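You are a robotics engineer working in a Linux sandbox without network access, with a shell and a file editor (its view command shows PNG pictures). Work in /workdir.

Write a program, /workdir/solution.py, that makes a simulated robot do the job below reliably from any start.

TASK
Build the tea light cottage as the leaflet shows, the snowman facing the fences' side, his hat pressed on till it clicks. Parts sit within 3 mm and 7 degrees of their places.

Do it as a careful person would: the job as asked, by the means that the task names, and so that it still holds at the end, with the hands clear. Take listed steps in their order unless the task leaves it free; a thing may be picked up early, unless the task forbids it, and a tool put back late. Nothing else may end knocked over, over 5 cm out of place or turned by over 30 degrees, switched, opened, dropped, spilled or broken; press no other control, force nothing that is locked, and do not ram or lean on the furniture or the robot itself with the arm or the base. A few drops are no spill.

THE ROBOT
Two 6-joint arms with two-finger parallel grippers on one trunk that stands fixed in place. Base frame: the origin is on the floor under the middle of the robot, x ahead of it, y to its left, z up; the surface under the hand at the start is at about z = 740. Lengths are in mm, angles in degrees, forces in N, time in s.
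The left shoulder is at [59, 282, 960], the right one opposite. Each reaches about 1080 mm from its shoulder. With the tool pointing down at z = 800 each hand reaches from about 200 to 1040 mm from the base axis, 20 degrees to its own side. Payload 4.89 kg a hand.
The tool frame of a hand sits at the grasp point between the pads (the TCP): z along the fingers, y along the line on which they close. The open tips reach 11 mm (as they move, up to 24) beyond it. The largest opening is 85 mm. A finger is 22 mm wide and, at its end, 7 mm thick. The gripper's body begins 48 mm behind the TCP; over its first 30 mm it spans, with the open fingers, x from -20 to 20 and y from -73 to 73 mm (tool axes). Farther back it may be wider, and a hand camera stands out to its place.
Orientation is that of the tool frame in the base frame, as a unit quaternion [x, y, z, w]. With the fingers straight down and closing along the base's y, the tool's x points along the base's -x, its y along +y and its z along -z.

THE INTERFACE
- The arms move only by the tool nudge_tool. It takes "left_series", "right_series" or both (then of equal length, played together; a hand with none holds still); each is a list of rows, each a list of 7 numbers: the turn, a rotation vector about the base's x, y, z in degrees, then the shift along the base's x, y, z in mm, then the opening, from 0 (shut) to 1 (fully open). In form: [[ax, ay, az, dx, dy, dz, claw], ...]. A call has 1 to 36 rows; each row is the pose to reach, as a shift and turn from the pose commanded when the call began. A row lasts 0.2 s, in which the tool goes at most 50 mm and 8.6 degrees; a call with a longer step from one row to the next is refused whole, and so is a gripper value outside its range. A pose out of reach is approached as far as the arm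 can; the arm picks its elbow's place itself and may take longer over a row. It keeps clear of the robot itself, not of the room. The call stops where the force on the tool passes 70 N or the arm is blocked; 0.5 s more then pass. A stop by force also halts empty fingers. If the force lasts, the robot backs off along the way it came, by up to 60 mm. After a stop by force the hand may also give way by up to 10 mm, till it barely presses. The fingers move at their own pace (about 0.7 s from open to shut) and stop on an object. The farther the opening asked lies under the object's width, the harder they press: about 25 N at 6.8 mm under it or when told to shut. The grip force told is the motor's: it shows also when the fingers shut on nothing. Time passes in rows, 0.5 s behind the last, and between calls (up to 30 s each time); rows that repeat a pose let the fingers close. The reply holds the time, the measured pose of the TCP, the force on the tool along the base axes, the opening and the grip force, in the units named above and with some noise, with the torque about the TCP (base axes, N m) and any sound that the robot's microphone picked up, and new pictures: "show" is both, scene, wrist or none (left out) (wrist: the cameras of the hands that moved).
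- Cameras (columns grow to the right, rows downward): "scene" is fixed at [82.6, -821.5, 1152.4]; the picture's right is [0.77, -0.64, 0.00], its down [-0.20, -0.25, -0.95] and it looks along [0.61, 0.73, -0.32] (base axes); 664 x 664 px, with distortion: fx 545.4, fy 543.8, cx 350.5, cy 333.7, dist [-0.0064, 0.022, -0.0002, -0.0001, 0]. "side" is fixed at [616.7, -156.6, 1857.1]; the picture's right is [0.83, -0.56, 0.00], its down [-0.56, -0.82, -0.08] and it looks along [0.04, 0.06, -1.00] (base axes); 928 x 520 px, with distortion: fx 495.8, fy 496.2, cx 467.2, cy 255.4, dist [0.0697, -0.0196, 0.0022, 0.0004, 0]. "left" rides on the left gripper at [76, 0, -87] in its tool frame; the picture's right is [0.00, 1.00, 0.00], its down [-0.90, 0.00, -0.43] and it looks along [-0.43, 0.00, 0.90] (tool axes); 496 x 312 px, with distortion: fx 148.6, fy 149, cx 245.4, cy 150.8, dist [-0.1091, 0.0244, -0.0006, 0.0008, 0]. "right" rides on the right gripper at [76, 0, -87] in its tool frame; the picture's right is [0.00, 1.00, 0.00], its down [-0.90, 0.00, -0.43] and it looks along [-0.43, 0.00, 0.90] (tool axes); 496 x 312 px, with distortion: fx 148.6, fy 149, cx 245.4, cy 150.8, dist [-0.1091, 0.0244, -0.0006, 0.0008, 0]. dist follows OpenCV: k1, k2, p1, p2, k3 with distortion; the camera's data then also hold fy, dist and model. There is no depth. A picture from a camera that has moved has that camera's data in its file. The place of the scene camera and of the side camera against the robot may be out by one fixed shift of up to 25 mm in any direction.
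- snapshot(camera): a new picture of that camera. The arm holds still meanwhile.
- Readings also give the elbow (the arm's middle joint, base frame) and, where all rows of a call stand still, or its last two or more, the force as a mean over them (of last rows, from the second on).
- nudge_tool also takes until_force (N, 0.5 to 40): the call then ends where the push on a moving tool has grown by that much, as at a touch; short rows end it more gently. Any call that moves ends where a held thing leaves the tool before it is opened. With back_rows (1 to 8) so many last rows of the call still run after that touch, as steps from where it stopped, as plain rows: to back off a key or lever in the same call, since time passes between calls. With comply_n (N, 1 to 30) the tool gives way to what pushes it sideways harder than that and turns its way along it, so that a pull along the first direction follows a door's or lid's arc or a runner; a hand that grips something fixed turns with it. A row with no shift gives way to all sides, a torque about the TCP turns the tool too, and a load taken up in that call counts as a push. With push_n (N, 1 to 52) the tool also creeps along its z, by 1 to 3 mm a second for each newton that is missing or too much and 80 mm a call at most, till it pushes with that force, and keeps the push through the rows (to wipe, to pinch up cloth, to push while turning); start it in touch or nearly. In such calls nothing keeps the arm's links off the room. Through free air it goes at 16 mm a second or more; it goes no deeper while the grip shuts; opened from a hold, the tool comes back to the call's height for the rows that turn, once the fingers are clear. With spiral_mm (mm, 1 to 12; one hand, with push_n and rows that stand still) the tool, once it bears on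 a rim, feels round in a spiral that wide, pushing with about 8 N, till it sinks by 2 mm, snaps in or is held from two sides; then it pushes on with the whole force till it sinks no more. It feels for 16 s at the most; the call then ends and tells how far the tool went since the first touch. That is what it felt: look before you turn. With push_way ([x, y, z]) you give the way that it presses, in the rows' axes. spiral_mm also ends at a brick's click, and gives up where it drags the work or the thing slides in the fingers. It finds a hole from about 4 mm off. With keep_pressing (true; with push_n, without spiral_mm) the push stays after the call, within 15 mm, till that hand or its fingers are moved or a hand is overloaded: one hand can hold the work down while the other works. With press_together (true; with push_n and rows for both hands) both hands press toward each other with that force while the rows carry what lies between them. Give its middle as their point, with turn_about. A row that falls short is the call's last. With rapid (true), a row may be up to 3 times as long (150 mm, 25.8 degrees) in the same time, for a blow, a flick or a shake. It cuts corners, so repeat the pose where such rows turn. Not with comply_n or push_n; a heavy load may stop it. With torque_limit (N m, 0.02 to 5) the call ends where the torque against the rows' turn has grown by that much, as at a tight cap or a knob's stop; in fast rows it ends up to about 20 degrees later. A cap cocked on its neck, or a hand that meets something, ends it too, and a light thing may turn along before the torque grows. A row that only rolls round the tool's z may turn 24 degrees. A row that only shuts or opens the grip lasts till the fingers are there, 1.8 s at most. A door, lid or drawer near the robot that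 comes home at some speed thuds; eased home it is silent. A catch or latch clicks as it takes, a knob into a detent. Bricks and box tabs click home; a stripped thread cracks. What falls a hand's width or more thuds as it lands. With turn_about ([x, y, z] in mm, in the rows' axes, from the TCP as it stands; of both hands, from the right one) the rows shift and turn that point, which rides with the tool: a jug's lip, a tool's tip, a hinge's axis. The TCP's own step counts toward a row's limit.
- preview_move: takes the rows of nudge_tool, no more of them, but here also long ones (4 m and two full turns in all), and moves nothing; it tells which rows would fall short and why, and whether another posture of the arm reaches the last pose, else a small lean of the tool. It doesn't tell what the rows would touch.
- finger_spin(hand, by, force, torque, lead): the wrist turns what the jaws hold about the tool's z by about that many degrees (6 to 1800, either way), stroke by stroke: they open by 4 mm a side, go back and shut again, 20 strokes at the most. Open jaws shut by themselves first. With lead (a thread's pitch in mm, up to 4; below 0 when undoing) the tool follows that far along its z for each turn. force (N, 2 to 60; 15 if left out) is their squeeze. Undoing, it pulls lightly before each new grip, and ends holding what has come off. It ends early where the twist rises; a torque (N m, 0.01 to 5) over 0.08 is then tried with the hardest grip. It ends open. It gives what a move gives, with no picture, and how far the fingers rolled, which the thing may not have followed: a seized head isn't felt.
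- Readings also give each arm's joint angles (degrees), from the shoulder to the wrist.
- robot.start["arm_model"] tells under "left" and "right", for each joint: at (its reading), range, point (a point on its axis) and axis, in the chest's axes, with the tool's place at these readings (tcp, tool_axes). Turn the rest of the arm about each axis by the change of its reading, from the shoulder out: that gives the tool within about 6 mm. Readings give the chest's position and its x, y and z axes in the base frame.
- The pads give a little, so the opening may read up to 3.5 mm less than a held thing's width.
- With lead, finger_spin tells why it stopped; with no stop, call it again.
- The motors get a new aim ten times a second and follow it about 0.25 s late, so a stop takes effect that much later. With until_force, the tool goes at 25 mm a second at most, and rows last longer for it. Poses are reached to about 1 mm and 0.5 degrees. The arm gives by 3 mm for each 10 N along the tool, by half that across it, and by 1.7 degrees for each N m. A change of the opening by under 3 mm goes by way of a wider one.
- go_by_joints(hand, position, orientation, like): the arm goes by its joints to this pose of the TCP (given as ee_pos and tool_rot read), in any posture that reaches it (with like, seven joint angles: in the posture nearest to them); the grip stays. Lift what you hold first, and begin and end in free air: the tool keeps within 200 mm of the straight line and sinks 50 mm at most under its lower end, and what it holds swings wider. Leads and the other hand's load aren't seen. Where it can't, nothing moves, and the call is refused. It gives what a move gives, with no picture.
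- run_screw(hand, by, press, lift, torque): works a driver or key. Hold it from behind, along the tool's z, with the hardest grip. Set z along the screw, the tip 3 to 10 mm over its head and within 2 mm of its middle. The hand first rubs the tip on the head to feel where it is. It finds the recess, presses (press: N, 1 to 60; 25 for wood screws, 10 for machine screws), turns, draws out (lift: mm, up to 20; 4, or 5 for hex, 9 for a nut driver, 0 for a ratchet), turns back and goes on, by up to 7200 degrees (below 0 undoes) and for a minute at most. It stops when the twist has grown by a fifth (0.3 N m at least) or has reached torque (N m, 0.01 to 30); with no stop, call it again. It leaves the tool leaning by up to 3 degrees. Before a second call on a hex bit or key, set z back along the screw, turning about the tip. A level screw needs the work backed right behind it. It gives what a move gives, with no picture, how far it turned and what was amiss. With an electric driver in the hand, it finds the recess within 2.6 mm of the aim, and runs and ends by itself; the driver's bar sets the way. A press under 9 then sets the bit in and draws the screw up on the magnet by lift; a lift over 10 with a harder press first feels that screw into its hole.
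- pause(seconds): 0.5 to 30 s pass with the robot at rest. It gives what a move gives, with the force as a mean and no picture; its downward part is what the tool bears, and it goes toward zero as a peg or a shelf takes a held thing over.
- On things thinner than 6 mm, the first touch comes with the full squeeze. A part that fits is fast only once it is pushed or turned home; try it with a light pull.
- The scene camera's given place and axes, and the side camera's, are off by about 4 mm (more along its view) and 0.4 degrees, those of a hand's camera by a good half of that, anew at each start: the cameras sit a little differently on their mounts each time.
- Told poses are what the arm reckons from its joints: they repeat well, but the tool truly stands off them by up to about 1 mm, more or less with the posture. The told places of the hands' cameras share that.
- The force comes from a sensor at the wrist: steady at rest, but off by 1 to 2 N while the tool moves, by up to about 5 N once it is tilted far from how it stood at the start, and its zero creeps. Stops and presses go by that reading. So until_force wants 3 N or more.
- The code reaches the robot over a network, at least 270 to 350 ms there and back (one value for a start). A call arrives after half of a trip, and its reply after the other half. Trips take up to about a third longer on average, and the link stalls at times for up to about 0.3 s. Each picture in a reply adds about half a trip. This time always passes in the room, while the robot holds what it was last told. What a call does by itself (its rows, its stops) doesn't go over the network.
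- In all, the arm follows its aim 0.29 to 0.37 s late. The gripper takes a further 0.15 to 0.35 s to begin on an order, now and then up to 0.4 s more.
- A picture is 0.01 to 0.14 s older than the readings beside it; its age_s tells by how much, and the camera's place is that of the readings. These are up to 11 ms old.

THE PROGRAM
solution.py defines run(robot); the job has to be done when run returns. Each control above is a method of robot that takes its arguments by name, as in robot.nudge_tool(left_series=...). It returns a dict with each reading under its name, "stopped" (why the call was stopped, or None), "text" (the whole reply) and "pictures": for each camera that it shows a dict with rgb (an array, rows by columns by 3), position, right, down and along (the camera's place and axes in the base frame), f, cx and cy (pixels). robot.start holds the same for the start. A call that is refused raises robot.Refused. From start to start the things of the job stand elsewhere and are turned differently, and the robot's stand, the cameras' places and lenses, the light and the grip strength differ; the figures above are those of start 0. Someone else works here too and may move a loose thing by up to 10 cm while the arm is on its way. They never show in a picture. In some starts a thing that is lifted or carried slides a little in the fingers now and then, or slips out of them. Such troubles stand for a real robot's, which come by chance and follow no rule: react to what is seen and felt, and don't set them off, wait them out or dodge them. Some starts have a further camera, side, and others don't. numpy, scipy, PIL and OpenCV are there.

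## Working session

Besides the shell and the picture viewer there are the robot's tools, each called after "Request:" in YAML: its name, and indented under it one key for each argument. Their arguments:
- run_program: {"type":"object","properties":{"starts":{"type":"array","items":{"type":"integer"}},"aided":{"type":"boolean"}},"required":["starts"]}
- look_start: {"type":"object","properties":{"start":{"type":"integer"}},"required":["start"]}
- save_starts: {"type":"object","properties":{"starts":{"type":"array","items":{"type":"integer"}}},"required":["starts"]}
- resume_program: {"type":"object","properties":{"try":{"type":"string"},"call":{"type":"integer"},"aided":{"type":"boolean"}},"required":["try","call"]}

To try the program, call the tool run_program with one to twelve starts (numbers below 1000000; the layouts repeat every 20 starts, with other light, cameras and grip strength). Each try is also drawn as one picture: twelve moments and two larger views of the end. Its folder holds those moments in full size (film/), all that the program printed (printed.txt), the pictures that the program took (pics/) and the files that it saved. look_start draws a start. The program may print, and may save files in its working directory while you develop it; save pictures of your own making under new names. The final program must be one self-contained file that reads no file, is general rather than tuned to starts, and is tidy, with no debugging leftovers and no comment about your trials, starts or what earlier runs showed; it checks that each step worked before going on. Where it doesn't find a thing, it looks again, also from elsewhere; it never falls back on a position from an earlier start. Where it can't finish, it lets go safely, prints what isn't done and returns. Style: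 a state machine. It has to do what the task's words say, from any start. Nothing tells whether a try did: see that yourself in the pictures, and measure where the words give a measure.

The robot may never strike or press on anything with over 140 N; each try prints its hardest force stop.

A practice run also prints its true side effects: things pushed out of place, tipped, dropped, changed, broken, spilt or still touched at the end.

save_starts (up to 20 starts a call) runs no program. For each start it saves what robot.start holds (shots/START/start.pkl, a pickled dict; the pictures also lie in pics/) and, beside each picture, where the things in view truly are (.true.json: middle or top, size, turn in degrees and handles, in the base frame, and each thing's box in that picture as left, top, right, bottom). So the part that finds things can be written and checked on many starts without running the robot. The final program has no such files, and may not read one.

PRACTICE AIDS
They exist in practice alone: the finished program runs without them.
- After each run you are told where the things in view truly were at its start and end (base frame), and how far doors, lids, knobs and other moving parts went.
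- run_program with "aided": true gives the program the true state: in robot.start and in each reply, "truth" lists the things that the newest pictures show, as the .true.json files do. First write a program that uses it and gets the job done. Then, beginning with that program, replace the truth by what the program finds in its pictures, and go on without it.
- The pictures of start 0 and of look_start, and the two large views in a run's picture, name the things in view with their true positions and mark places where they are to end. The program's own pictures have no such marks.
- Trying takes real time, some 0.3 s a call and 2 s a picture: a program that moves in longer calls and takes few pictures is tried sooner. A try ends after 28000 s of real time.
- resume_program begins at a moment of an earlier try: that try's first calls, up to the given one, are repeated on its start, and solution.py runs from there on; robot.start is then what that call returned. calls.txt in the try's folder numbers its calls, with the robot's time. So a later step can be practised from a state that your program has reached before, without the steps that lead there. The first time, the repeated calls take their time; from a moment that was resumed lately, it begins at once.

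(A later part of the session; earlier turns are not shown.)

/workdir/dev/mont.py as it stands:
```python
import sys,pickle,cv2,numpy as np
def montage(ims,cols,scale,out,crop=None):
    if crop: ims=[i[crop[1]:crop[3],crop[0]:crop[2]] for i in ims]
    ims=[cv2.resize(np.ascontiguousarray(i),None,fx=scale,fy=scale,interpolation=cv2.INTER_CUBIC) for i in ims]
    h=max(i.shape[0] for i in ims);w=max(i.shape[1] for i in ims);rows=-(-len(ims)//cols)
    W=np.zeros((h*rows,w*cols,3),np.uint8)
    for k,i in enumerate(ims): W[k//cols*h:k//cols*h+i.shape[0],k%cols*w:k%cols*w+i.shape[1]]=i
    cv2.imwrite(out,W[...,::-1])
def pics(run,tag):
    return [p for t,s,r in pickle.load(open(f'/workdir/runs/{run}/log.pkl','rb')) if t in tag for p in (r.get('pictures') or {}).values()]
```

```bash
cd /workdir && cat dev/z_dev.py dev/brief.py dev/lib.py; ls dev
```

```text
# ======== DEV ONLY ========
import pickle, time, traceback, os
np.set_printoptions(precision=1, suppress=True, linewidth=200)
BB = []; LOG = []; OUT = open('dev.txt', 'w'); TRUTH = []
def say(*a): print(*a, file=OUT, flush=True)
class Spy:
    def __init__(s, robot): s.r = robot; s.start = robot.start; s.Refused = robot.Refused; s.n = 0
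    def nudge_tool(s, **kw):
        t = time.time(); rep = s.r.nudge_tool(**kw); rep['wall'] = time.time() - t; s.n += 1; side = 'left' if 'left_series' in kw else 'right'
        if rep.get('truth'): TRUTH[:] = rep['truth']
        rec = {k: v for k, v in rep.items() if k != 'pictures'}
        rec['pictures'] = {n: dict(p, rgb=cv2.imencode('.png', np.asarray(p['rgb']))[1]) for n, p in (rep.get('pictures') or {}).items() if n != 'side'}
        LOG.append(('call', s.n, kw, rec))
        extra = [l for l in rep['text'].split('\n') if l.strip() and not l.startswith(('left_', 'right_', 'chest', 'time', 'left joints', 'right joints', 'stopped in'))]
        opts = {k: v for k, v in kw.items() if 'series' not in k and k != 'show'}
        if (opts and rep['stopped']) or rep['stopped'] or extra:
            say(f"    c{s.n} {list(opts.values())} z{rep[side+'_ee_pos'][2]} F{rep[side+'_contact_force']} T{rep[side+'_torque']} w{rep[side+'_width']}", 'F-STOP' if 'as much as was asked' in (rep['stopped'] or '') else (rep['stopped'] or '')[:150], ' | '.join(extra)[:200])
        return rep
def terr(b):
    c = [t for t in TRUTH if b.name.split()[-1] in t['name'] and (b.name in t['name'] or 'gable' not in b.name)]
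    if not c: return ''
    t = min(c, key=lambda t: norm(b.middle - t['centre'])); per = 360 / max(KINDS[b.name].symmetry, KINDS[b.name].lookalikes)
    return f"[err {b.middle - t['centre']} yaw {(heading(b.pose) - t['yaw'] + per / 2) % per - per / 2:.0f} tilt {lean(b.pose):.0f}/{t['tilt']}]"
def snapshot_state(B):
    w = B.world; idx = {b: i for i, b in enumerate(w.bodies)}
    return dict(bodies=[(b.name, b.pose.copy()) for b in w.bodies], seats={idx[p]: (idx[c], o) for p, (c, o) in w.seats.items() if p in idx}, built=[idx.get(p) for p in B.built],
                cams={a.side: (a.camera.mount, a.camera.white) for a in B.arms}, area=w.area, part=idx.get(B.move.part) if B.move else None,
                grip=B.arm.grip if B.arm else None, side=B.arm.side if B.arm else None, goal=getattr(B, 'goal', None), offset=B.move.place.offset if B.move else None, first_grip=B.arm.first_grip if B.arm else None)
def wrap(cls, name, post):
    f = getattr(cls, name)
    def g(s, *a, **k):
        t = time.process_time(); r = f(s, *a, **k); post(s, r, time.process_time() - t, *a); return r
    setattr(cls, name, g)
def post_state(name):
    def post(B, r, dt, *a):
        n = B.arms[0].robot.n; LOG.append(('state', n, name, snapshot_state(B))); m = B.move; x = ''
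        if name == 'survey': x = '\n'.join(f'   {b.name} {b.pose[:3,3]} {heading(b.pose):.0f} l{lean(b.pose):.0f} {terr(b)}' for b in B.world.bodies[1:] if b not in B.world.seats) + '\n' + str([a.camera.mount[:3, 3] for a in B.arms])
        if name == 'choose' and m and r is State.LOOK: x = f'=== {len(B.built)} {m.part.name} {m.arm.side} cost {m.cost:.1f} final {m.place.final}'
        if name == 'look' and m: x = f'{m.part.pose[:3,3]} l{lean(m.part.pose):.0f} {terr(m.part)} slant {slant(m.part.pose @ m.grip):.0f} w{m.width}'
        if name == 'pick': x = f'w {B.arm.width}'
        if name in ('seat', 'press') and B.arm.load: x = f'height {B.height():.1f} side {(inv(B.goal) @ B.arm.load.pose)[:2,3]} {heading(inv(B.goal) @ B.arm.load.pose):.1f}'
        if name == 'recover': x = LASTPRINT[0]
        if name not in ('carry', 'align') or r.name not in ('ALIGN', 'SEAT'): say(f'c{n} {name}->{r.name} {dt:.0f}s', x)
    return post
for _n in [s.name.lower() for s in State if s is not State.FINISH]: wrap(Builder, _n, post_state(_n))
_sl = Builder.sight_load
def sight_load(B, view):
    p = B.arm.load; T = B.arm.tool; before = T @ inv(B.arm.first_grip); r = _sl(B, view)
    d = T[:3, :3].T @ (p.pose - before)[:3, 3]; rv = T[:3, :3].T @ rotation_vector(p.pose @ inv(before))
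    say(f'    load foot{d} rot{rv} {terr(p)}'); return r
Builder.sight_load = sight_load
LASTPRINT = ['']; _print = print
def print(*a, **k):
    if 'file' not in k: LASTPRINT[0] = str(a[0])
    _print(*a, **k)
_tr = World.track
def track(W, c, views, *a, **k):
    before = c.pose; r = _tr(W, c, views, *a, **k)
    (not r or norm((c.pose - before)[:3,3]) > 0.9 or LASTFIT[0] < 0.62) and say(f'    track {c.name} {r} d{(c.pose - before)[:3,3]} {heading(c.pose @ inv(before)):.1f} q{LASTFIT[0]:.2f}'); return r
World.track = track
LASTFIT = [0]; _fit = fit
def fit(*a, **k):
    LASTFIT[0] = _fit(*a, **k); return LASTFIT[0]
wrap(World, 'settle', lambda W, r, dt, *a: say(f'    settle {r.body.name} sh{r.share:.2f} {r.body.pose[:3,3]} {heading(r.body.pose):.0f} l{lean(r.body.pose):.0f}'))
wrap(Search, 'best', lambda S, r, dt, *a: say(f'    best {r.body.name} sh{r.share:.2f} g{r.gain:.0f} {r.body.pose[:3,3]} l{lean(r.body.pose):.0f} {dt:.0f}s'))
_mp = misplacement
def misplacement(part, place):
    r = _mp(part, place); e = inv(place) @ part.pose
    say(f'    placed {part.name} d{r[0]:.1f} a{r[1]:.1f} {e[:3,3]} {rotation_vector(e)} q{LASTFIT[0]:.2f}'); return r
def run(robot):
    t0 = time.time(); LOG.append(('start', 0, None, {k: v for k, v in robot.start.items() if k != 'pictures'}))
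    try: BB.append(Builder(Spy(robot))); BB[0].run()
    except Exception: say(traceback.format_exc()); print(traceback.format_exc()[-600:])
    finally: say(f'real {time.time() - t0:.0f}s cpu {time.process_time():.0f}s'); pickle.dump(LOG, open('log.pkl', 'wb'))
_lo = Builder.lower
def lower(B, force):
    _lo(B, force); e = inv(B.goal) @ B.arm.load.pose; say(f'      landed {e[:3,3]} {heading(e):.1f}')
Builder.lower = lower
_mer = merit; LASTMERIT = [0]
def merit(*a, **k):
    r = _mer(*a, **k); LASTMERIT[0] = r.share; return r
wrap(Builder, 'in_place', lambda B, r, dt, *a: say(f'    in_place {r} sh{LASTMERIT[0]:.2f}'))
import sys,re
for f in sys.argv[1:]:
    print('#####',f); line=''
    for l in open(f'/workdir/runs/{f}/dev.txt'):
        l=re.sub(r'\s+',' ',l.strip()).replace('[ ','[').replace(' ]',']').replace('-0. ','0 ').replace('-0.]','0]').replace('. ',' ').replace('.]',']')
        if '===' in l: print(line); line=l.split(' ')[0]+' '+l.split('===')[1].replace(' final True','').replace(' cost','')
        elif 'look->' in l: line+=' '+(re.search(r' l\d+',l).group(0)+' '+re.search(r'slant.*',l).group(0)).replace('slant ','s').replace('l0 ','').replace('s0 ','')
        elif l.startswith('load'): line+=' L'+re.search(r'foot(\[.*?\])',l).group(1)
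        elif l.startswith('landed'): m=re.findall(r'-?[\d.]+',l); line+=f' ({float(m[0]):g},{float(m[1]):g},{float(m[2]):g})'
        elif l.startswith('placed'): line+=' P'+''.join(re.findall(r' [da][\d.]+',l))
        elif l.startswith('in_place'): line+=' '+l[9:].replace('True ','')
        elif 'heard' in l: line+=' <'+re.search('heard: (.*)',l).group(1)[:20]+'>'
        elif 'recover' in l or 'set_down' in l or 'search->' in l: line+='\n    '+l
        elif l.startswith(('real','Traceback')): line+=' '+l
    print(line)
import glob,pickle,sys,time,re
import numpy as np
np.set_printoptions(precision=2,suppress=True,linewidth=170)
for f in sorted(glob.glob('/workdir/src/*.py')): exec(compile(open(f).read(),f,'exec'))
from mont import montage
def loadlog(run): return pickle.load(open(f'/workdir/runs/{run}/log.pkl','rb'))
def toolpose(rep,side): return pose(rep[side+'_ee_pos'],Rotation.from_quat(rep[side+'_tool_rot']).as_matrix())
def logviews(L,tags,cams=None):
    cams=cams or {s:Camera() for s in ('left','right','scene')}; V=[]; last={}
    for t,s,r in L:
        last.update(r); last['pictures']=r.get('pictures'); r=last
        if t in tags:
            for n,p in (r.get('pictures') or {}).items():
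                if n in cams:
                    v=View(p,cams[n],Body('hand',hand_shape(int(round(min(r[s+'_width'],85)))),toolpose(r,s))); v.side=n; v.tag=t; V.append(v)
    return V
def overlay(view,bodies,scene=(),scale=4,pad=12,crop=None,gamma=1.0):
    O=Outline(bodies,view,[b for b in scene if b not in bodies]); px=view.project(O.points)
    if crop is None:
        if not len(px): return np.zeros((10,10,3),'uint8')
        lo=np.maximum(px.min(0)-pad,0).astype(int); hi=np.minimum(px.max(0)+pad,view.size).astype(int)
    else: lo,hi=np.array(crop[:2]),np.array(crop[2:])
    im=view.rgb[lo[1]:hi[1],lo[0]:hi[0]]
    if scale>20: scale=scale/max(im.shape[:2])
    im=cv2.resize(np.ascontiguousarray(((im/255.)**gamma*255).astype('uint8')),None,fx=scale,fy=scale,interpolation=cv2.INTER_CUBIC)
    for p in px: cv2.circle(im,tuple(((p-lo+.5)*scale*16-8).round().astype(int)),14,(0,255,255),-1,cv2.LINE_AA,4)
    return im
def show(ims,cols,out='a'): montage(ims,cols,1,f'/workdir/pics/{out}.png')
SH={'plinth':plinth_pieces(),'post':post_pieces(),'side wall':wall_pieces(),'door':gable_pieces(1),'window':gable_pieces(0),'fence':fence_pieces(),'fir':fir_pieces(),'roof':roof_pieces(),'chimney':chimney_pieces(),'light':light_pieces(),'snowman':snowman_pieces(),'hat':hat_pieces(),'leaflet':leaflet_pieces(),'table':[(box(1500,1500,(-30,0)),'table')]}
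SH={k:Shape(v) for k,v in SH.items()}
def truthbodies(T):
    out=[]
    for t in T:
        k=[n for n in list(SH)[:10] if n in t['name']]
        if not k: continue
        k=k[0]; S=SH[k]; P=shift(*t['centre'])@turn(Z,t['yaw'])@pose(-S.middle)
        if k=='plinth': P[2,3]=740+PLINTH
        out.append(Body(k,S,P)); out[-1].t=t
    return out
def calibrated(s):
    L=loadlog(f'007_start{s}'); B=truthbodies(L[0][2]['truth']); V=logviews(L,['calib','survey'])
    for side in ('left','right'):
        W=[v for v in V if v.side==side]
        W[0].camera.white=table_white([v for v in W if v.tag=='survey'])
        fit(B[:1],W,[],(10,10,0,0,0,5),mount_spread=(3,3,8,.5,.5,.5),reaches=(6,4,2.5,1.5,1.5))
    return B,V
def ortho(V,P):
    ims=[]
    for v in V:
        px=v.project(P); ok=v.holds(px,3)&(px[...,1]<175)&(abs(px[...,0]-245)<200)
        im=sample(v.image,px); im[~ok]=np.nan; ims.append(im)
    import warnings; warnings.simplefilter('ignore')
    return np.nan_to_num(np.nanmedian(ims,0))

TAB=Body('table',TABLE,shift(600,0,740))

def drawn(view,bodies,scene,scale=1.25): return overlay(view,bodies,scene,scale=scale,crop=(0,0,496,250))
def errs(found,T):
    out=[]
    for t in T:
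        c=[b for b in found if b.name.split()[-1] in t['name'] and (b.name in t['name'] or 'gable' not in b.name)]
        if not c: out.append(t['name'][-8:]+' MISSING'); continue
        b=min(c,key=lambda b:norm(b.middle-t['centre'])); d=b.middle-t['centre']; per=360/KINDS[b.name].symmetry
        a=(heading(b.pose)-t['yaw']+per/2)%per-per/2 if per>20 else 0
        if norm(d)>4 or abs(a)>4 or abs(lean(b.pose)-t['tilt'])>4: out.append(f"{b.name} {d.round(1)} yaw{a:.0f} lean{lean(b.pose):.0f}/{t['tilt']}")
    return out
def cached(s,tags=('survey',)):
    bodies,cams=pickle.load(open(f'/workdir/cache/big{s}.pkl','rb')); L=loadlog(f'007_start{s}')
    return [TAB]+[Body(n,KINDS[n].shape,p) for n,p in bodies],logviews(L,tags,{k:Camera(*c) for k,c in cams.items()}),L[0][2]['truth']
class Run:
    """replay helper for z_dev logs"""
    def __init__(s,name):
        s.name=name; s.b={}; s.L=loadlog(name); s.calls={n:(kw,r) for t,n,kw,r in s.L if t=='call'}; s.states=[(n,k,d) for t,n,k,d in s.L if t=='state']; s.start=s.L[0][3]
    def state(s,n):
        """latest snapshot before call n"""
        return [x for x in s.states if x[0]<n][-1][2]
    def world(s,n):
        d=s.state(n); W=World(); W.bodies+=[Body(nm,KINDS[nm].shape,p.copy()) for nm,p in d['bodies'][1:]]; W.area=d['area']
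        W.seats={W.bodies[i]:(W.bodies[c],o) for i,(c,o) in d['seats'].items()}
        W.part=W.bodies[d['part']] if d['part'] is not None else None; W.d=d; return W
    def view(s,n,d=None):
        kw,r=s.calls[n]; side='left' if 'left_series' in kw else 'right'; p=dict(r['pictures'][side]); p['rgb']=cv2.imdecode(p['rgb'],1)
        d=d or s.state(max(n,s.states[0][0]+1)); T=toolpose(r,side); mount,white=d['cams'][side]
        if s.name<'011':
            if side not in s.b: s.b[side]=baseoff(s,side)
            T=pose(s.b[side])@T; mount=inv(T)@pose(p['position'],Rotation.from_matrix(np.transpose([p['right'],p['down'],p['along']])).as_matrix())@mount
        v=View(p,Camera(mount,white),hand_at(T,r[side+'_width'])); v.tool=T; v.truth=r.get('truth'); return v
    def pics(s,a=0,b=10**6): return [n for n,(kw,r) in s.calls.items() if r['pictures'] and a<=n<=b]
def sceneview(R,n,cam):
    kw,r=R.calls[n]; side='left' if 'left_series' in kw else 'right'; p=dict(r['pictures']['scene']); p['rgb']=cv2.imdecode(p['rgb'],1)
    v=View(p,cam,hand_at(toolpose(r,side),r[side+'_width'])); v.tool=toolpose(r,side); v.truth=r.get('truth'); return v
def scenecam(R,verbose=False):
    cam=Camera(); W=R.world(22); n0=[n for n in R.pics() if 'scene' in R.calls[n][1]['pictures']]; v=sceneview(R,n0[0],cam); v.n=n0[0]
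    pts=np.array([(x,y,740) for x in range(320,900,10) for y in range(-500,400,10)],float); px=v.project(pts); c=sample(v.rgb,px[v.holds(px)]).astype(float)
    cam.white=np.median(c[(np.ptp(c,axis=1)<0.22*c.max(1))&(c.mean(1)>.7*np.percentile(c.mean(1),80))],0)
    G=[b for b in W.bodies if b.name in ('plinth',*TRAYS) or b in W.seats]
    sh=Shape([(apply(b.pose,c),*col) for b in G for c,*col in b.shape.source])
    t=time.time(); m=merit(Body('all',sh,pose()),[v],W.without(*G),grid(36,1.5,v.pose[:3,0],v.pose[:3,1]))
    cam.mount=pose(-v.pose[:3,:3].T@m.body.pose[:3,3]); q=fit(G,[v],W.bodies,np.zeros(6),reaches=(4,2.5,1.5,1.5),mount_spread=(8,8,15,.5,.5,.5))
    if verbose: print(m.share,m.body.pose[:3,3],cam.mount[:3,3],rotation_vector(cam.mount),q,time.time()-t)
    return cam
def baseoff(R,sd):
    b=[]
    for n in R.pics():
        kw,r=R.calls[n]; side='left' if 'left_series' in kw else 'right'
        if side==sd: T=toolpose(r,side); b.append(np.array(r['pictures'][side]['position'])-T[:3,3]-T[:3,:3]@(75.7,0,-87))
    return np.median(b,0) if R.name<'011' else np.zeros(3)
def loadviews(R,kinds=('carry',)):
    """(n, world with the part at its pose as gripped, own view, truth entry) for each look with a load"""
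    grip=None; B={sd:baseoff(R,sd) for sd in ('left','right')}
    for n,k,d in R.states:
        if k=='pick':
            b=B[d['side']]; T=toolpose(R.calls[n][1],d['side']); grip=d['grip']@pose((T[:3,:3].T@b)*(1,0,1))
        if k in kinds and R.calls[n][1]['pictures']:
            W=R.world(n+1); v=R.view(n); p=W.part; p.pose=v.tool@inv(grip); W.grip=grip; W.b=b
            c=[t for t in v.truth if p.name.split()[-1] in t['name'] and (p.name in t['name'] or 'gable' not in p.name)]
            yield n,W,v,(min(c,key=lambda t:norm(p.middle-t['centre'])) if c else None)
base.py
brief.py
camlib.py
e1.py
e2.py
e3.py
e4.py
leaf.py
lib.py
meas.py
mont.py
t1.py
t10.py
t11.py
t12.py
t13.py
t14.py
t15.py
t16.py
t17.py
t18.py
t19.py
t2.py
t20.py
t21.py
t22.py
t23.py
t24.py
t25.py
t26.py
t27.py
t28.py
t29.py
t3.py
t30.py
t31.py
t32.py
t33.py
t34.py
t35.py
t36.py
t37.py
t38.py
t39.py
t4.py
t5.py
t6.py
t7.py
t8.py
t9.py
z_dev.py
```

Request:
run_program:
  starts: [7,2]
  aided: true

```text
start 7: the program ran to its end; ended at 1118 s after 317 calls; force stops 0; side effects: none; picture: runs/011_start7/film.png
truly, at the start (base frame, mm): cottage plinth middle [592.0, -39.0, 752.0], turned 14.0 degrees; battery tea light middle [640.0, -493.0, 757.0], turned 180.0 degrees; grooved corner post middle [497.0, 323.0, 789.0], turned -75.0 degrees; grooved corner post middle [513.0, 263.0, 789.0], turned -75.0 degrees; grooved corner post middle [529.0, 203.0, 789.0], turned -75.0 degrees; grooved corner post middle [545.0, 143.0, 789.0], turned -75.0 degrees; door gable middle [696.0, 218.0, 807.0], turned -75.0 degrees; window gable middle [665.0, 334.0, 807.0], turned -75.0 degrees; cottage side wall middle [624.0, 199.0, 785.0], turned -75.0 degrees; standing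 fir middle [722.0, -229.0, 796.0], turned -88.0 degrees; picket fence middle [602.0, -234.0, 768.0], turned -88.0 degrees; cottage side wall middle [593.0, 315.0, 785.0], turned -75.0 degrees; standing fir middle [662.0, -232.0, 796.0], turned -88.0 degrees; picket fence middle [547.0, -237.0, 768.0], turned -88.0 degrees; gingham roof middle [526.0, -511.0, 791.0], turned 84.0 degrees; red chimney middle [483.0, -295.0, 770.0], turned 75.0 degrees
truly, at the end (base frame, mm): cottage plinth middle [592.0, -39.0, 752.0], turned 14.0 degrees; battery tea light middle [586.0, -18.0, 777.0], turned 176.0 degrees; grooved corner post middle [562.0, -110.0, 770.0], turned 13.0 degrees; grooved corner post middle [651.0, -89.0, 770.0], turned -103.0 degrees; grooved corner post middle [620.0, 32.0, 792.0], turned -166.0 degrees; grooved corner post middle [533.0, 11.0, 792.0], turned -76.0 degrees; door gable middle [611.0, -118.0, 770.0], turned 13.0 degrees; window gable middle [577.0, 21.0, 821.0], turned 14.0 degrees; cottage side wall middle [630.0, -6.0, 799.0], turned -76.0 degrees; standing fir middle [722.0, -229.0, 796.0], turned -88.0 degrees; picket fence middle [602.0, -234.0, 768.0], turned -88.0 degrees; cottage side wall middle [549.0, -53.0, 811.0], turned -76.0 degrees; standing fir middle [662.0, -232.0, 796.0], turned -88.0 degrees; picket fence middle [547.0, -237.0, 768.0], turned -88.0 degrees; gingham roof middle [526.0, -511.0, 791.0], turned 84.0 degrees; red chimney middle [483.0, -295.0, 770.0], turned 75.0 degrees
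Step 9: the plinth had to be found anew.
Step 10: the snowman is not to be seen.
Step 11: the plinth is not to be seen.
Step 11: the plinth is not to be seen.
Step 11: the plinth is not to be seen.
Step 11: the plinth had to be found anew.
Step 11: the plinth had to be found anew.
Step 11: the plinth had to be found anew.
Step 11: there is no way to grip the hat.
Step 11: there is no way to grip the hat.
Not done: hat, roof, chimney, fir, fir, fence, fence.

start 2: the program ran to its end; ended at 920 s after 331 calls; force stops 0; side effects: none; picture: runs/011_start2/film.png
truly, at the start (base frame, mm): cottage plinth middle [705.0, -36.0, 752.0], turned -89.0 degrees; battery tea light middle [615.0, -378.0, 773.0], turned 45.0 degrees; grooved corner post middle [521.0, 351.0, 789.0], turned -77.0 degrees; grooved corner post middle [535.0, 290.0, 789.0], turned -77.0 degrees; grooved corner post middle [548.0, 230.0, 789.0], turned -77.0 degrees; grooved corner post middle [562.0, 169.0, 789.0], turned -77.0 degrees; door gable middle [716.0, 238.0, 807.0], turned -77.0 degrees; window gable middle [689.0, 355.0, 807.0], turned -77.0 degrees; cottage side wall middle [642.0, 221.0, 785.0], turned -77.0 degrees; standing fir middle [776.0, -250.0, 796.0], turned -90.0 degrees; picket fence middle [656.0, -250.0, 768.0], turned -90.0 degrees; cottage side wall middle [616.0, 338.0, 785.0], turned -77.0 degrees; standing fir middle [716.0, -250.0, 796.0], turned -90.0 degrees; picket fence middle [601.0, -250.0, 768.0], turned -90.0 degrees; gingham roof middle [820.0, -405.0, 791.0], turned 49.0 degrees; red chimney middle [472.0, -125.0, 754.0], turned 48.0 degrees
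truly, at the end (base frame, mm): cottage plinth middle [705.0, -36.0, 752.0], turned -89.0 degrees; battery tea light middle [727.0, -35.0, 777.0], turned 38.0 degrees; grooved corner post middle [686.0, 9.0, 792.0], turned -90.0 degrees; grooved corner post middle [687.0, -81.0, 792.0], turned 1.0 degrees; grooved corner post middle [766.0, 10.0, 792.0], turned 180.0 degrees; grooved corner post middle [767.0, -80.0, 792.0], turned 90.0 degrees; door gable middle [687.0, -36.0, 821.0], turned -89.0 degrees; window gable middle [767.0, -34.0, 821.0], turned -89.0 degrees; cottage side wall middle [727.0, -80.0, 799.0], turned 1.0 degrees; standing fir middle [751.0, -135.0, 799.0], turned -89.0 degrees; picket fence middle [636.0, -124.0, 772.0], turned -89.0 degrees; cottage side wall middle [727.0, 10.0, 799.0], turned 1.0 degrees; standing fir middle [748.0, 65.0, 799.0], turned -89.0 degrees; picket fence middle [633.0, 51.0, 772.0], turned -89.0 degrees; gingham roof middle [726.0, -35.0, 869.0], turned 91.0 degrees; red chimney middle [726.0, -35.0, 915.0], turned 90.0 degrees
Step 10: the left arm finds no free way.
Step 10: the left arm finds no free way.
The cottage is built.
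```

```bash
cd /workdir && python3 dev/brief.py 011_start7 011_start2
```

```text
##### 011_start7

c21  0 tea light right 1.9  w38 L[0.1 0.1 -1.2] L[0 0.1 -0.9] (-0.3,0.3,0.6) P d0.7 a0.5 sh0.62
c38  1 post left 1.4  w20 L[-0.2 0.1 0.6] L[1.6 0.2 0.7] (0.2,-0.3,9.7) (0.3,-0.6,9.7) L[-0.2 0.1 0.4] (0.3,-0.4,-1) P d0.6 a0.4 sh0.52
c64  2 post left 1.6  w20 L[-0.3 0.2 0] L[-0.2 0.2 0] (0,-0.1,-1.1) P d0.9 a0.1 sh0.57
c82  3 post left 1.5  w20 L[-0.2 0.2 -0.4] L[-0.2 0.1 -0.4] (0.1,0.3,0.2) P d0.3 a0.2 sh0.44
c100  4 post left 1.2  w20 L[-0.2 0.1 0.3] L[-1.5 0.3 0.9] (-0.4,0.4,-0.5) P d0.6 a0.6 sh0.49
c117  5 window gable left 1.5  w6 L[-0.1 0.3 -0.1] L[0.1 0.3 -0.4] (0.1,-0.1,2.2) (0.1,-0.5,2.2) P d1.4 a0.8 sh0.81
c135  6 door gable left 1.6  w6 L[-0.1 0.1 -0.7] L[0.1 0.2 -0.6] (0.1,-0.8,0.9) P d0.5 a0.5 sh0.84
c152  7 side wall left 1.4  w6 L[-0.1 0.3 -0.2] L[0 0.3 -0.3] (-0.6,-1,75.1) (-1.9,0,29.8) L[0.1 0.3 0.6] (-0.1,0.6,30.8) (0.1,0.3,2.7) P d0.5 a0.1 sh0.76
c178  8 side wall left 1.4  w6 L[0 0.4 -0.3]
    c188 recover->CARRY 0s Step 9: the plinth had to be found anew. L[0 0.3 -0.3] L[-0.1 0.3 -0.3] (-1,-0.2,74.1) (-0.6,0.4,0.3) P d0.6 a0.2 sh0.76
    c226 recover->CHOOSE 0s Step 10: the snowman is not to be seen.
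    c239 search->CHOOSE 17s
c239  9 snowman right 2.4  s15 w32 L[-0.1 0 0] L[-0.1 0 0] (0,0.1,-0.1) P d0.5 a1.2 sh0.69
c261  10 hat right 1.8  w18 L[-0.1 0.1 -0.1]
    c271 recover->CARRY 0s Step 11: the plinth is not to be seen. L[-0.1 0.1 -0.1]
    c274 recover->CARRY 0s Step 11: the plinth is not to be seen. L[-1 0 0.9]
    c277 recover->SET_DOWN 0s Step 11: the plinth is not to be seen.
    c281 set_down->SEARCH 0s
    c287 search->CHOOSE 2s
c287  10 hat left 9.1  w18 L[-0.8 0.1 0.7]
    c298 recover->CARRY 0s Step 11: the plinth had to be found anew. L[0 0 -0.1]
    c301 recover->CARRY 0s Step 11: the plinth had to be found anew. L[0 0 0]
    c304 recover->SET_DOWN 0s Step 11: the plinth had to be found anew.
    c309 set_down->SEARCH 0s
    c312 search->CHOOSE 2s
    c312 recover->CHOOSE 0s Step 11: there is no way to grip the hat.
    c316 search->CHOOSE 2s
    c316 recover->FINISH 0s Step 11: there is no way to grip the hat. real 2231s cpu 540s
##### 011_start2

c21  0 tea light right 1.9  w38 L[0 0.1 -0.9] L[0 0.1 -0.6] (0.1,0.3,1.1) P d0.8 a0.9 sh0.61
c37  1 post left 1.3  w20 L[-0.2 0.2 -0.1] L[-0.2 0.1 -0.1] (-0.1,0.1,-1.1) P d1.0 a0.3 sh0.53
c55  2 post left 1.4  w20 L[-0.3 0.2 -0.5] L[1 0.2 -0.3] (-0.2,-0.5,-0.8) P d0.4 a0.8 sh0.46
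c71  3 post right 1.9  w20 L[-0.1 0.1 1.5] L[-1.4 0.1 2.2] (1.1,-0.2,-1.5) P d0.4 a0.9 sh0.33
c92  4 post left 1.5  w20 L[-0.3 0.2 0.2] L[1.7 0.3 0.2] (-0.1,0,10.9) (-0.5,0.1,10.8) L[-0.3 0.2 0.1] (0.3,0.2,0.1) P d0.3 a0.5 sh0.61
c116  5 window gable left 2.0  w6 L[-0.3 0.1 3.2] L[1.1 0.2 15] (-0.9,0.1,-6.4) P d1.4 a2.0 sh0.81
c134  6 door gable left 1.5  w6 L[-0.1 0.1 -0.7] L[0.1 0.1 -0.8] (0.1,-0.1,0.9) P d0.4 a0.8 sh0.85
c151  7 side wall left 1.5  w6 L[-0.1 0.2 -0.3] L[-0.1 0.2 -0.4] (0.6,0.2,1) P d0.7 a0.9 sh0.78
c168  8 side wall left 1.8  w6 L[-0.9 0.2 5.2] L[-0.7 0.2 5.1] (-0.1,-0.1,0.3) P d0.4 a0.1 sh0.76
c185  9 snowman right 2.4
    c185 recover->CHOOSE 0s Step 10: the left arm finds no free way.
c185  9 snowman right 2.8
    c185 recover->CHOOSE 0s Step 10: the left arm finds no free way.
c185  9 snowman left 2.8  s15 w32 L[0.6 0.4 2.7] L[0.6 0.3 2.7] (0.2,-0.1,9.8) (0.2,0.1,0) P d0.5 a0.6 sh0.73
c207  10 hat right 1.8  w18 L[-1.2 0.1 1.5] L[0 0.1 0.3] <snap> (0.3,-0.1,-0.6) P d0.6 a0.6 sh0.78
c226  11 roof right 1.7  l7 s7 w14 L[-0.1 0.1 5.1] L[-0.2 0.2 5.1] (-0.5,-0.7,2) (-0.5,-0.4,1.9) P d0.8 a0.5 sh0.92
c245  12 chimney right 1.4  w24 L[-0.1 0.1 -0.3] L[-0.1 0.1 -0.4] (0.1,-0.6,2.5) (0.5,-0.5,2.4) P d0.9 a0.6 sh0.77
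c263  13 fir right 1.7  w8.0 L[0 0.1 -0.6] L[0 0.1 -0.7] (-0.2,0,-1.6) P d0.4 a0.9 sh0.50
c281  14 fir right 1.7  w8.0 L[0 0.2 0] L[0 0.2 -0.1] (0.1,0,-1.6) P d1.0 a1.0 sh0.60
c297  15 fence right 1.9  w6 L[-0.1 0.2 -0.1] L[-0.1 0.2 0] (-0.6,0.1,-0.7) P d0.4 a0.5 sh0.53
c314  16 fence right 2.8  w6 L[-0.1 0.1 -0.2] L[-0.1 0.1 -0.1] (0,-0.6,-0.6) P d0.5 a0.6 sh0.51 real 1465s cpu 89s
```

View /workdir/runs/011_start2/film.png

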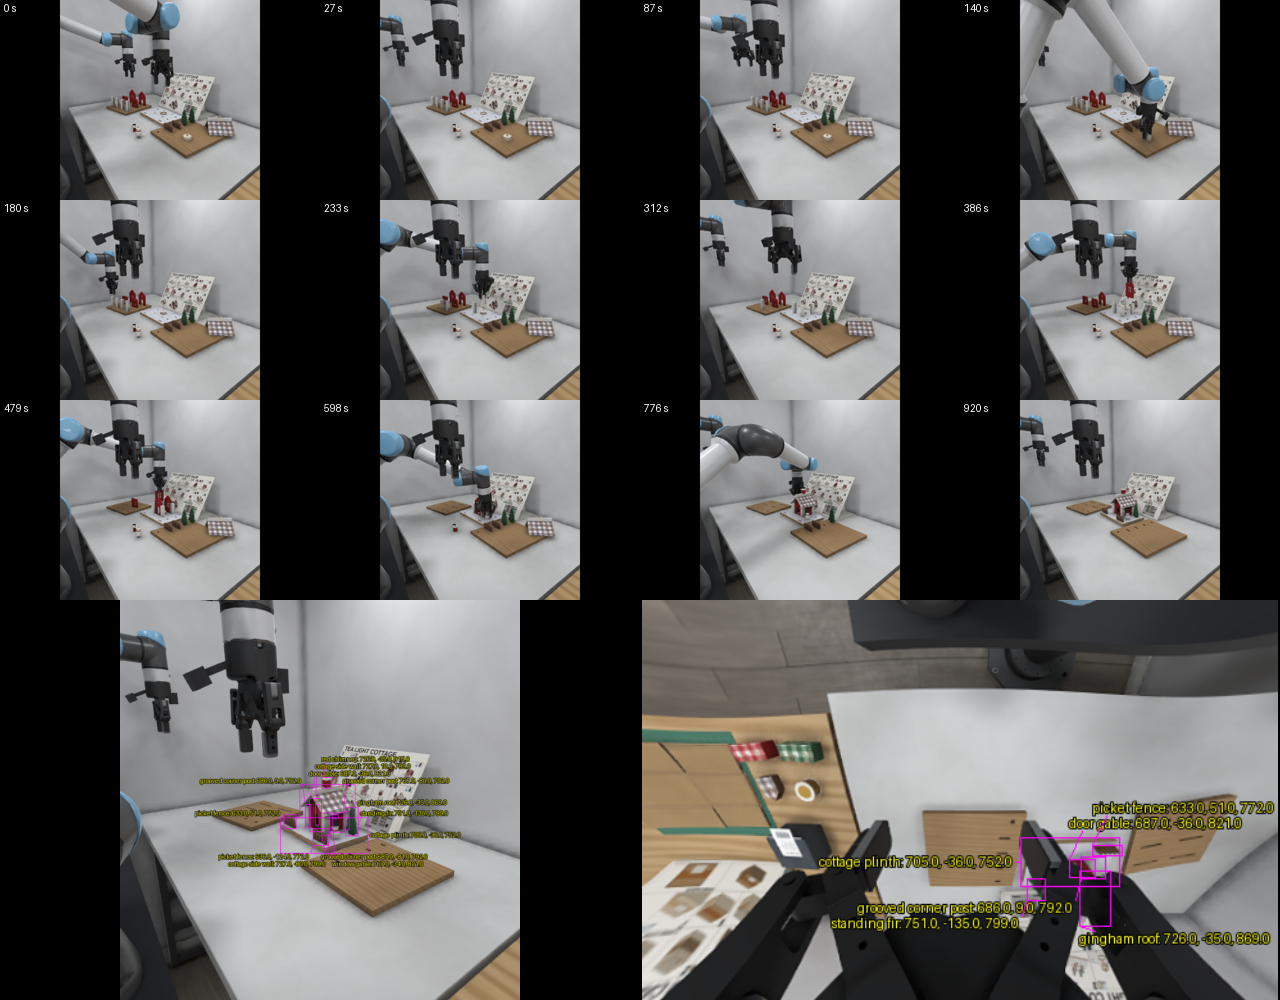

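View /workdir/runs/011_start7/film.png

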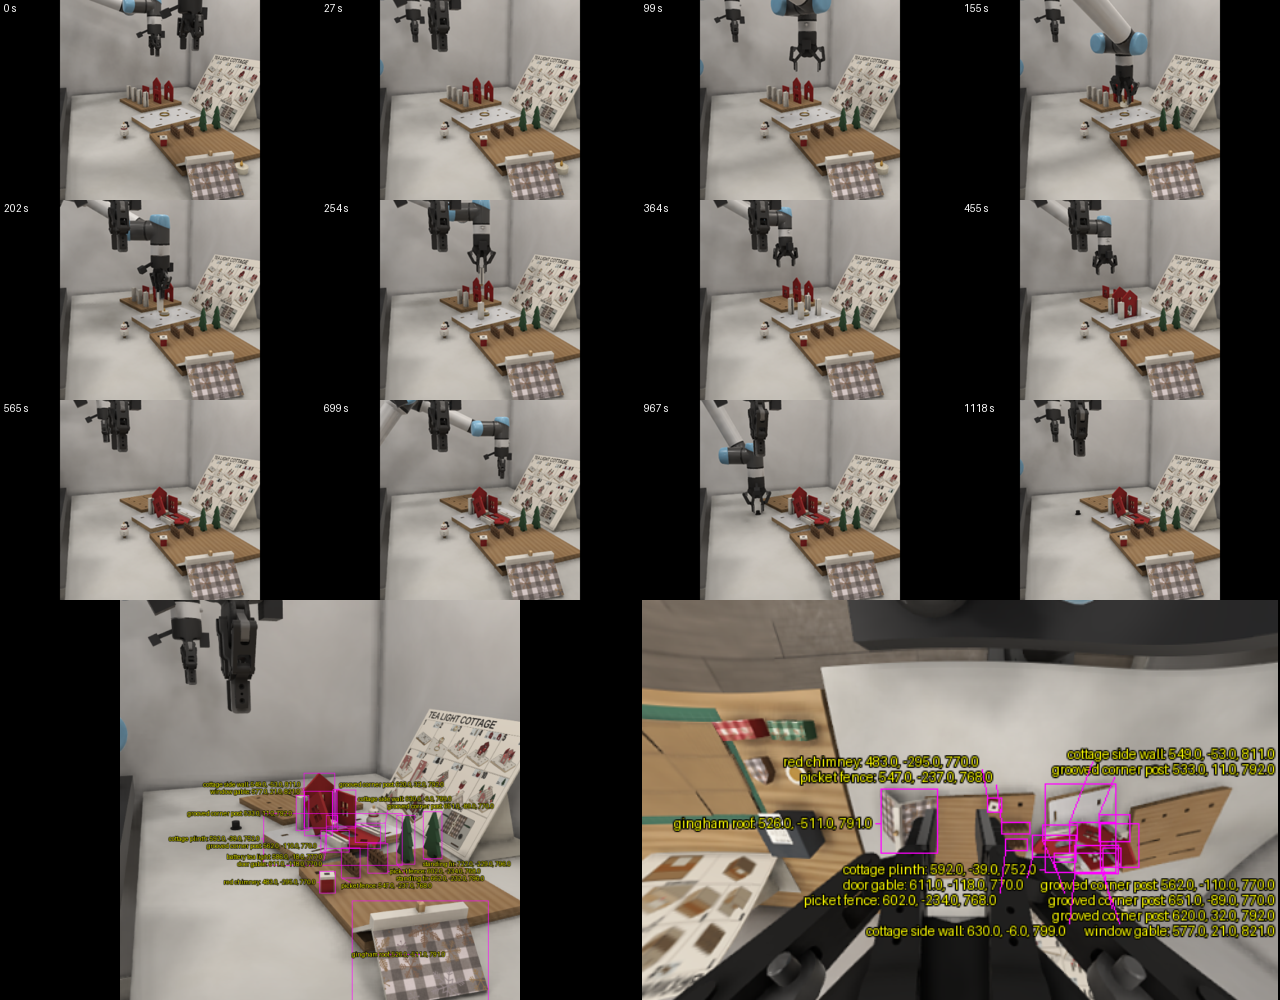

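```bash
cd /workdir && awk '/=== 6 door/,/c239/' runs/011_start7/dev.txt | cut -c1-230
```

```text
c135 choose->LOOK 0s === 6 door gable left cost 1.6 final True
    track small tray True d[ 0.3 -1.  -0.8] 0.0 q0.85
c137 look->PICK 0s [696.1 218.4 746.3] l0 [err [0.1 0.3 0.3] yaw 0 tilt 0/0] slant 0 w6
c142 pick->CARRY 0s w 6.0
    load foot[-0.1  0.1 -0.7] rot[ 0.  -0.   0.2] [err [-0.4  0.4  0.6] yaw -0 tilt 0/0]
    load foot[ 0.1  0.2 -0.6] rot[-0.   0.1  0.2] [err [-0.5  0.3  0.8] yaw 0 tilt 0/0]
    c149 [6] z874.7 F[0.7, -0.6, 1.2] T[0.06, 0.02, 0.02] w6.0 F-STOP 
      landed [ 0.1 -0.8  0.9] 0.2
c149 seat->CHECK 0s height 0.9 side [ 0.1 -0.8] 0.2
    placed door gable d0.5 a0.5 [-0.4  0.2  0.4] [0.1 0.5 0.1] q0.90
    in_place True sh0.84
c152 check->CHOOSE 0s 
c152 choose->LOOK 0s === 7 side wall left cost 1.4 final True
    track small tray True d[-0.6  0.7  0.2] -0.0 q0.82
c154 look->PICK 0s [591.9 315.  746.6] l0 [err [-1.   0.   0.6] yaw -0 tilt 0/0] slant 0 w6
c159 pick->CARRY 0s w 6.0
    load foot[-0.1  0.3 -0.2] rot[-0.1 -0.   0.1] [err [0.1 1.1 0.8] yaw 0 tilt 0/0]
    load foot[-0.   0.3 -0.3] rot[-0.1 -0.   0.1] [err [-0.1  1.4  1.2] yaw 0 tilt 0/0]
    c166 [6] z917.8 F[0.4, -0.3, -0.5] T[0.06, 0.07, -0.01] w6.0 F-STOP 
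      landed [-0.6 -1.  75.1] -0.3
    c167 [13] z872.5 F[0.0, 2.4, 0.9] T[0.05, 0.09, 0.03] w6.0 F-STOP 
      landed [-1.9 -0.  29.8] -0.3
c168 seat->ALIGN 0s height 79.0 side [-0.5 -0.8] -0.3
    load foot[0.1 0.3 0.6] rot[-0.1  0.   0.3] [err [ -4.3  16.4 -10.4] yaw -0 tilt 0/51]
    c174 [6] z874.3 F[0.4, 0.4, 0.2] T[-0.02, 0.09, 0.02] w6.0 F-STOP 
      landed [-0.1  0.6 30.8] -0.0
    c175 [13] z846.2 F[0.8, 0.5, 1.0] T[-0.13, 0.13, 0.02] w6.0 F-STOP 
      landed [0.1 0.3 2.7] -0.0
c175 seat->CHECK 0s height 2.7 side [0.1 0.3] -0.0
    track plinth True d[0.2 0.1 0.1] -0.0 q0.58
    placed side wall d0.5 a0.1 [0.1 0.  0.4] [ 0.  -0.   0.1] q0.88
    in_place True sh0.76
c178 check->CHOOSE 0s 
c178 choose->LOOK 0s === 8 side wall left cost 1.4 final True
    track small tray True d[ 0.6 -0.6 -0.3] 0.1 q0.89
c180 look->PICK 0s [623.8 198.7 746.1] l0 [err [-0.2 -0.4  0.1] yaw -0 tilt 0/0] slant 0 w6
c185 pick->CARRY 0s w 6.0
    load foot[-0.   0.4 -0.3] rot[-0.1 -0.   0.1] [err [ 0.  -0.5  0.3] yaw 0 tilt 0/0]
    best plinth sh0.39 g568 [591.9 -39.2 760. ] l0 1s
    track plinth False d[0. 0. 0.] 0.0 q0.49
    track plinth True d[-0.2 -0.6 -1.2] 0.1 q0.52
c188 recover->CARRY 0s Step 9: the plinth had to be found anew.
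    load foot[-0.   0.3 -0.3] rot[-0.1 -0.   0.1] [err [ 0.5  0.1 -0.4] yaw 0 tilt 0/0]
    track plinth True d[0.3 0.2 0.5] -0.0 q0.53
    load foot[-0.1  0.3 -0.3] rot[-0.1 -0.   0.1] [err [0.1 0.4 0.5] yaw 0 tilt 0/0]
    track plinth True d[0.3 0.3 0.4] -0.0 q0.52
    c195 [6] z916.3 F[1.0, 0.4, -0.7] T[-0.04, 0.14, 0.0] w6.0 F-STOP 
      landed [-1.  -0.2 74.1] 0.2
    c196 [13] z842.5 F[0.8, 0.2, 0.8] T[-0.05, 0.11, 0.02] w6.0 F-STOP 
      landed [-0.6  0.4  0.3] 0.2
c196 seat->CHECK 0s height 0.3 side [-0.6  0.4] 0.2
    track plinth True d[-0.4 -0.4  0.3] 0.1 q0.54
    placed side wall d0.6 a0.2 [-0.3  0.7 -0.1] [ 0.2  0.1 -0. ] q0.88
    in_place True sh0.76
c199 check->CHOOSE 0s 
c199 choose->SEARCH 0s 
    track plinth True d[ 0.  -0.   0.1] 0.1 q0.50
    best snowman sh0.17 g5 [ 386.6 -149.7  760. ] l0 3s
    best plinth sh0.38 g6441 [591.8 -39.  760. ] l0 4s
    track plinth False d[0. 0. 0.] -0.0 q0.47
    best snowman sh0.11 g23 [841.9  33.4 777.3] l90 3s
    best snowman sh0.16 g4 [ 491.4 -477.6  771.9] l90 3s
    best snowman sh0.09 g4 [ 581.2 -516.5  761.8] l102 3s
    best snowman sh0.13 g5 [818.5 139.1 771.9] l90 3s
    best snowman sh0.08 g9 [907.9 170.1 775.9] l90 3s
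c226 recover->CHOOSE 0s Step 10: the snowman is not to be seen.
c226 choose->SEARCH 0s 
    track plinth True d[ 0.1 -0.   0. ] -0.1 q0.50
    best snowman sh0.18 g6 [ 386.4 -149.5  760. ] l0 3s
    best plinth sh0.38 g6264 [591.9 -39.1 760. ] l0 4s
    track plinth False d[0. 0. 0.] -0.0 q0.45
    best snowman sh0.11 g97 [628.4 -78.5 777.8] l102 4s
    best snowman sh0.52 g34 [ 378.3 -161.   739.8] l2 3s
c239 search->CHOOSE 17s 
```

```bash
cd /workdir && cat dev/t27.py; cat dev/t36.py | head -40
```

```text
from lib import *
def dump(name,a,b):
    R=Run(name); print(name)
    for n in range(a,b+1):
        kw,r=R.calls[n]; s='left' if 'left_series' in kw else 'right'
        print(' ',n,r['time'],len(kw[s+'_series']),np.round(kw[s+'_series'][-1][3:6],1),r[s+'_ee_pos'],r[s+'_contact_force'],r[s+'_torque'],r[s+'_width'],r[s+'_gripper_force'],(r['stopped'] or '')[:60],re.findall('heard.*',r['text']))
if __name__=='__main__':
    dump('010_start0',112,116); dump('010_start1',77,81); dump('010_start1',219,222); dump('010_start2',44,48); dump('010_start5',372,376)
    for s in (0,1,2,4,5,6,7,8):
        R=Run(f'010_start{s}'); print(s,[(n,re.findall('heard.*',r['text'])[0]) for n,(kw,r) in R.calls.items() if 'heard' in r['text']], 'grip', sorted(r['left_gripper_force'] for kw,r in R.calls.values() if 19<r['left_width']<21)[10])
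from lib import *
def snowviews():
    out=[]
    for s in (0,1,5,7,8):
        R=Run(f'010_start{s}'); prev=0
        for n,k,d in R.states:
            if d['part'] is not None and d['bodies'][d['part']][0]=='snowman' and k in('look','check'):
                W=R.world(n+1); V=[R.view(m) for m in R.pics(prev+1,n)]
                out.append((f'{s}:{n}{k}',W,W.part,V))
            if d['part'] is not None and d['bodies'][d['part']][0]=='hat' and k in('carry',):
                W=R.world(n+1); v=R.view(n); W.part.pose=v.tool@inv(d['grip']); out.append((f'{s}:{n}hat',W,W.named('snowman')[0],[v]))
            prev=n
        for n,W,v,t in loadviews(R):
            if W.part.name=='snowman' and not any(o[0].startswith(f'{s}:') and 'hand' in o[0] and norm(o[1].grip-W.grip)<1e-6 for o in out): out.append((f'{s}:{n}hand',W,W.part,[v]))
    return out
def crop(v,p,size=230):
    c=v.project(p.middle); r=30*150/norm(p.middle-v.eye)+2; cr=tuple(int(x) for x in (c[0]-r,c[1]-r,c[0]+r,c[1]+r))
    return cv2.resize(v.rgb[cr[1]:cr[3],cr[0]:cr[2]],(size,size),interpolation=cv2.INTER_CUBIC)
def render(v,p,scene,size=230):
    c=v.project(p.middle); r=30*150/norm(p.middle-v.eye)+2; cr=tuple(int(x) for x in (c[0]-r,c[1]-r,c[0]+r,c[1]+r))
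    xs=cr[0]-.5+(np.arange(size)+.5)*(cr[2]-cr[0])/size; ys=cr[1]-.5+(np.arange(size)+.5)*(cr[3]-cr[1])/size
    col=trace([v.hand,p]+[b for b in scene if b is not p],v.eye,v.rays(np.dstack(np.meshgrid(xs,ys)).reshape(-1,2)))[3].reshape(size,size,3).astype('f4')
    col=cv2.GaussianBlur(col**2.2,(0,0),.7*size/(2*r))**(1/2.2)
    return (col*v.camera.white).clip(0,255).astype('u1')
if __name__=='__main__':
    ims=[]
    for name,W,p,V in snowviews():
        for v in V:
            im=crop(v,p); cv2.putText(im,name,(2,14),0,.5,(0,0,255),1); ims+= [im,render(v,p,W.bodies)]
    show(ims,8)
```

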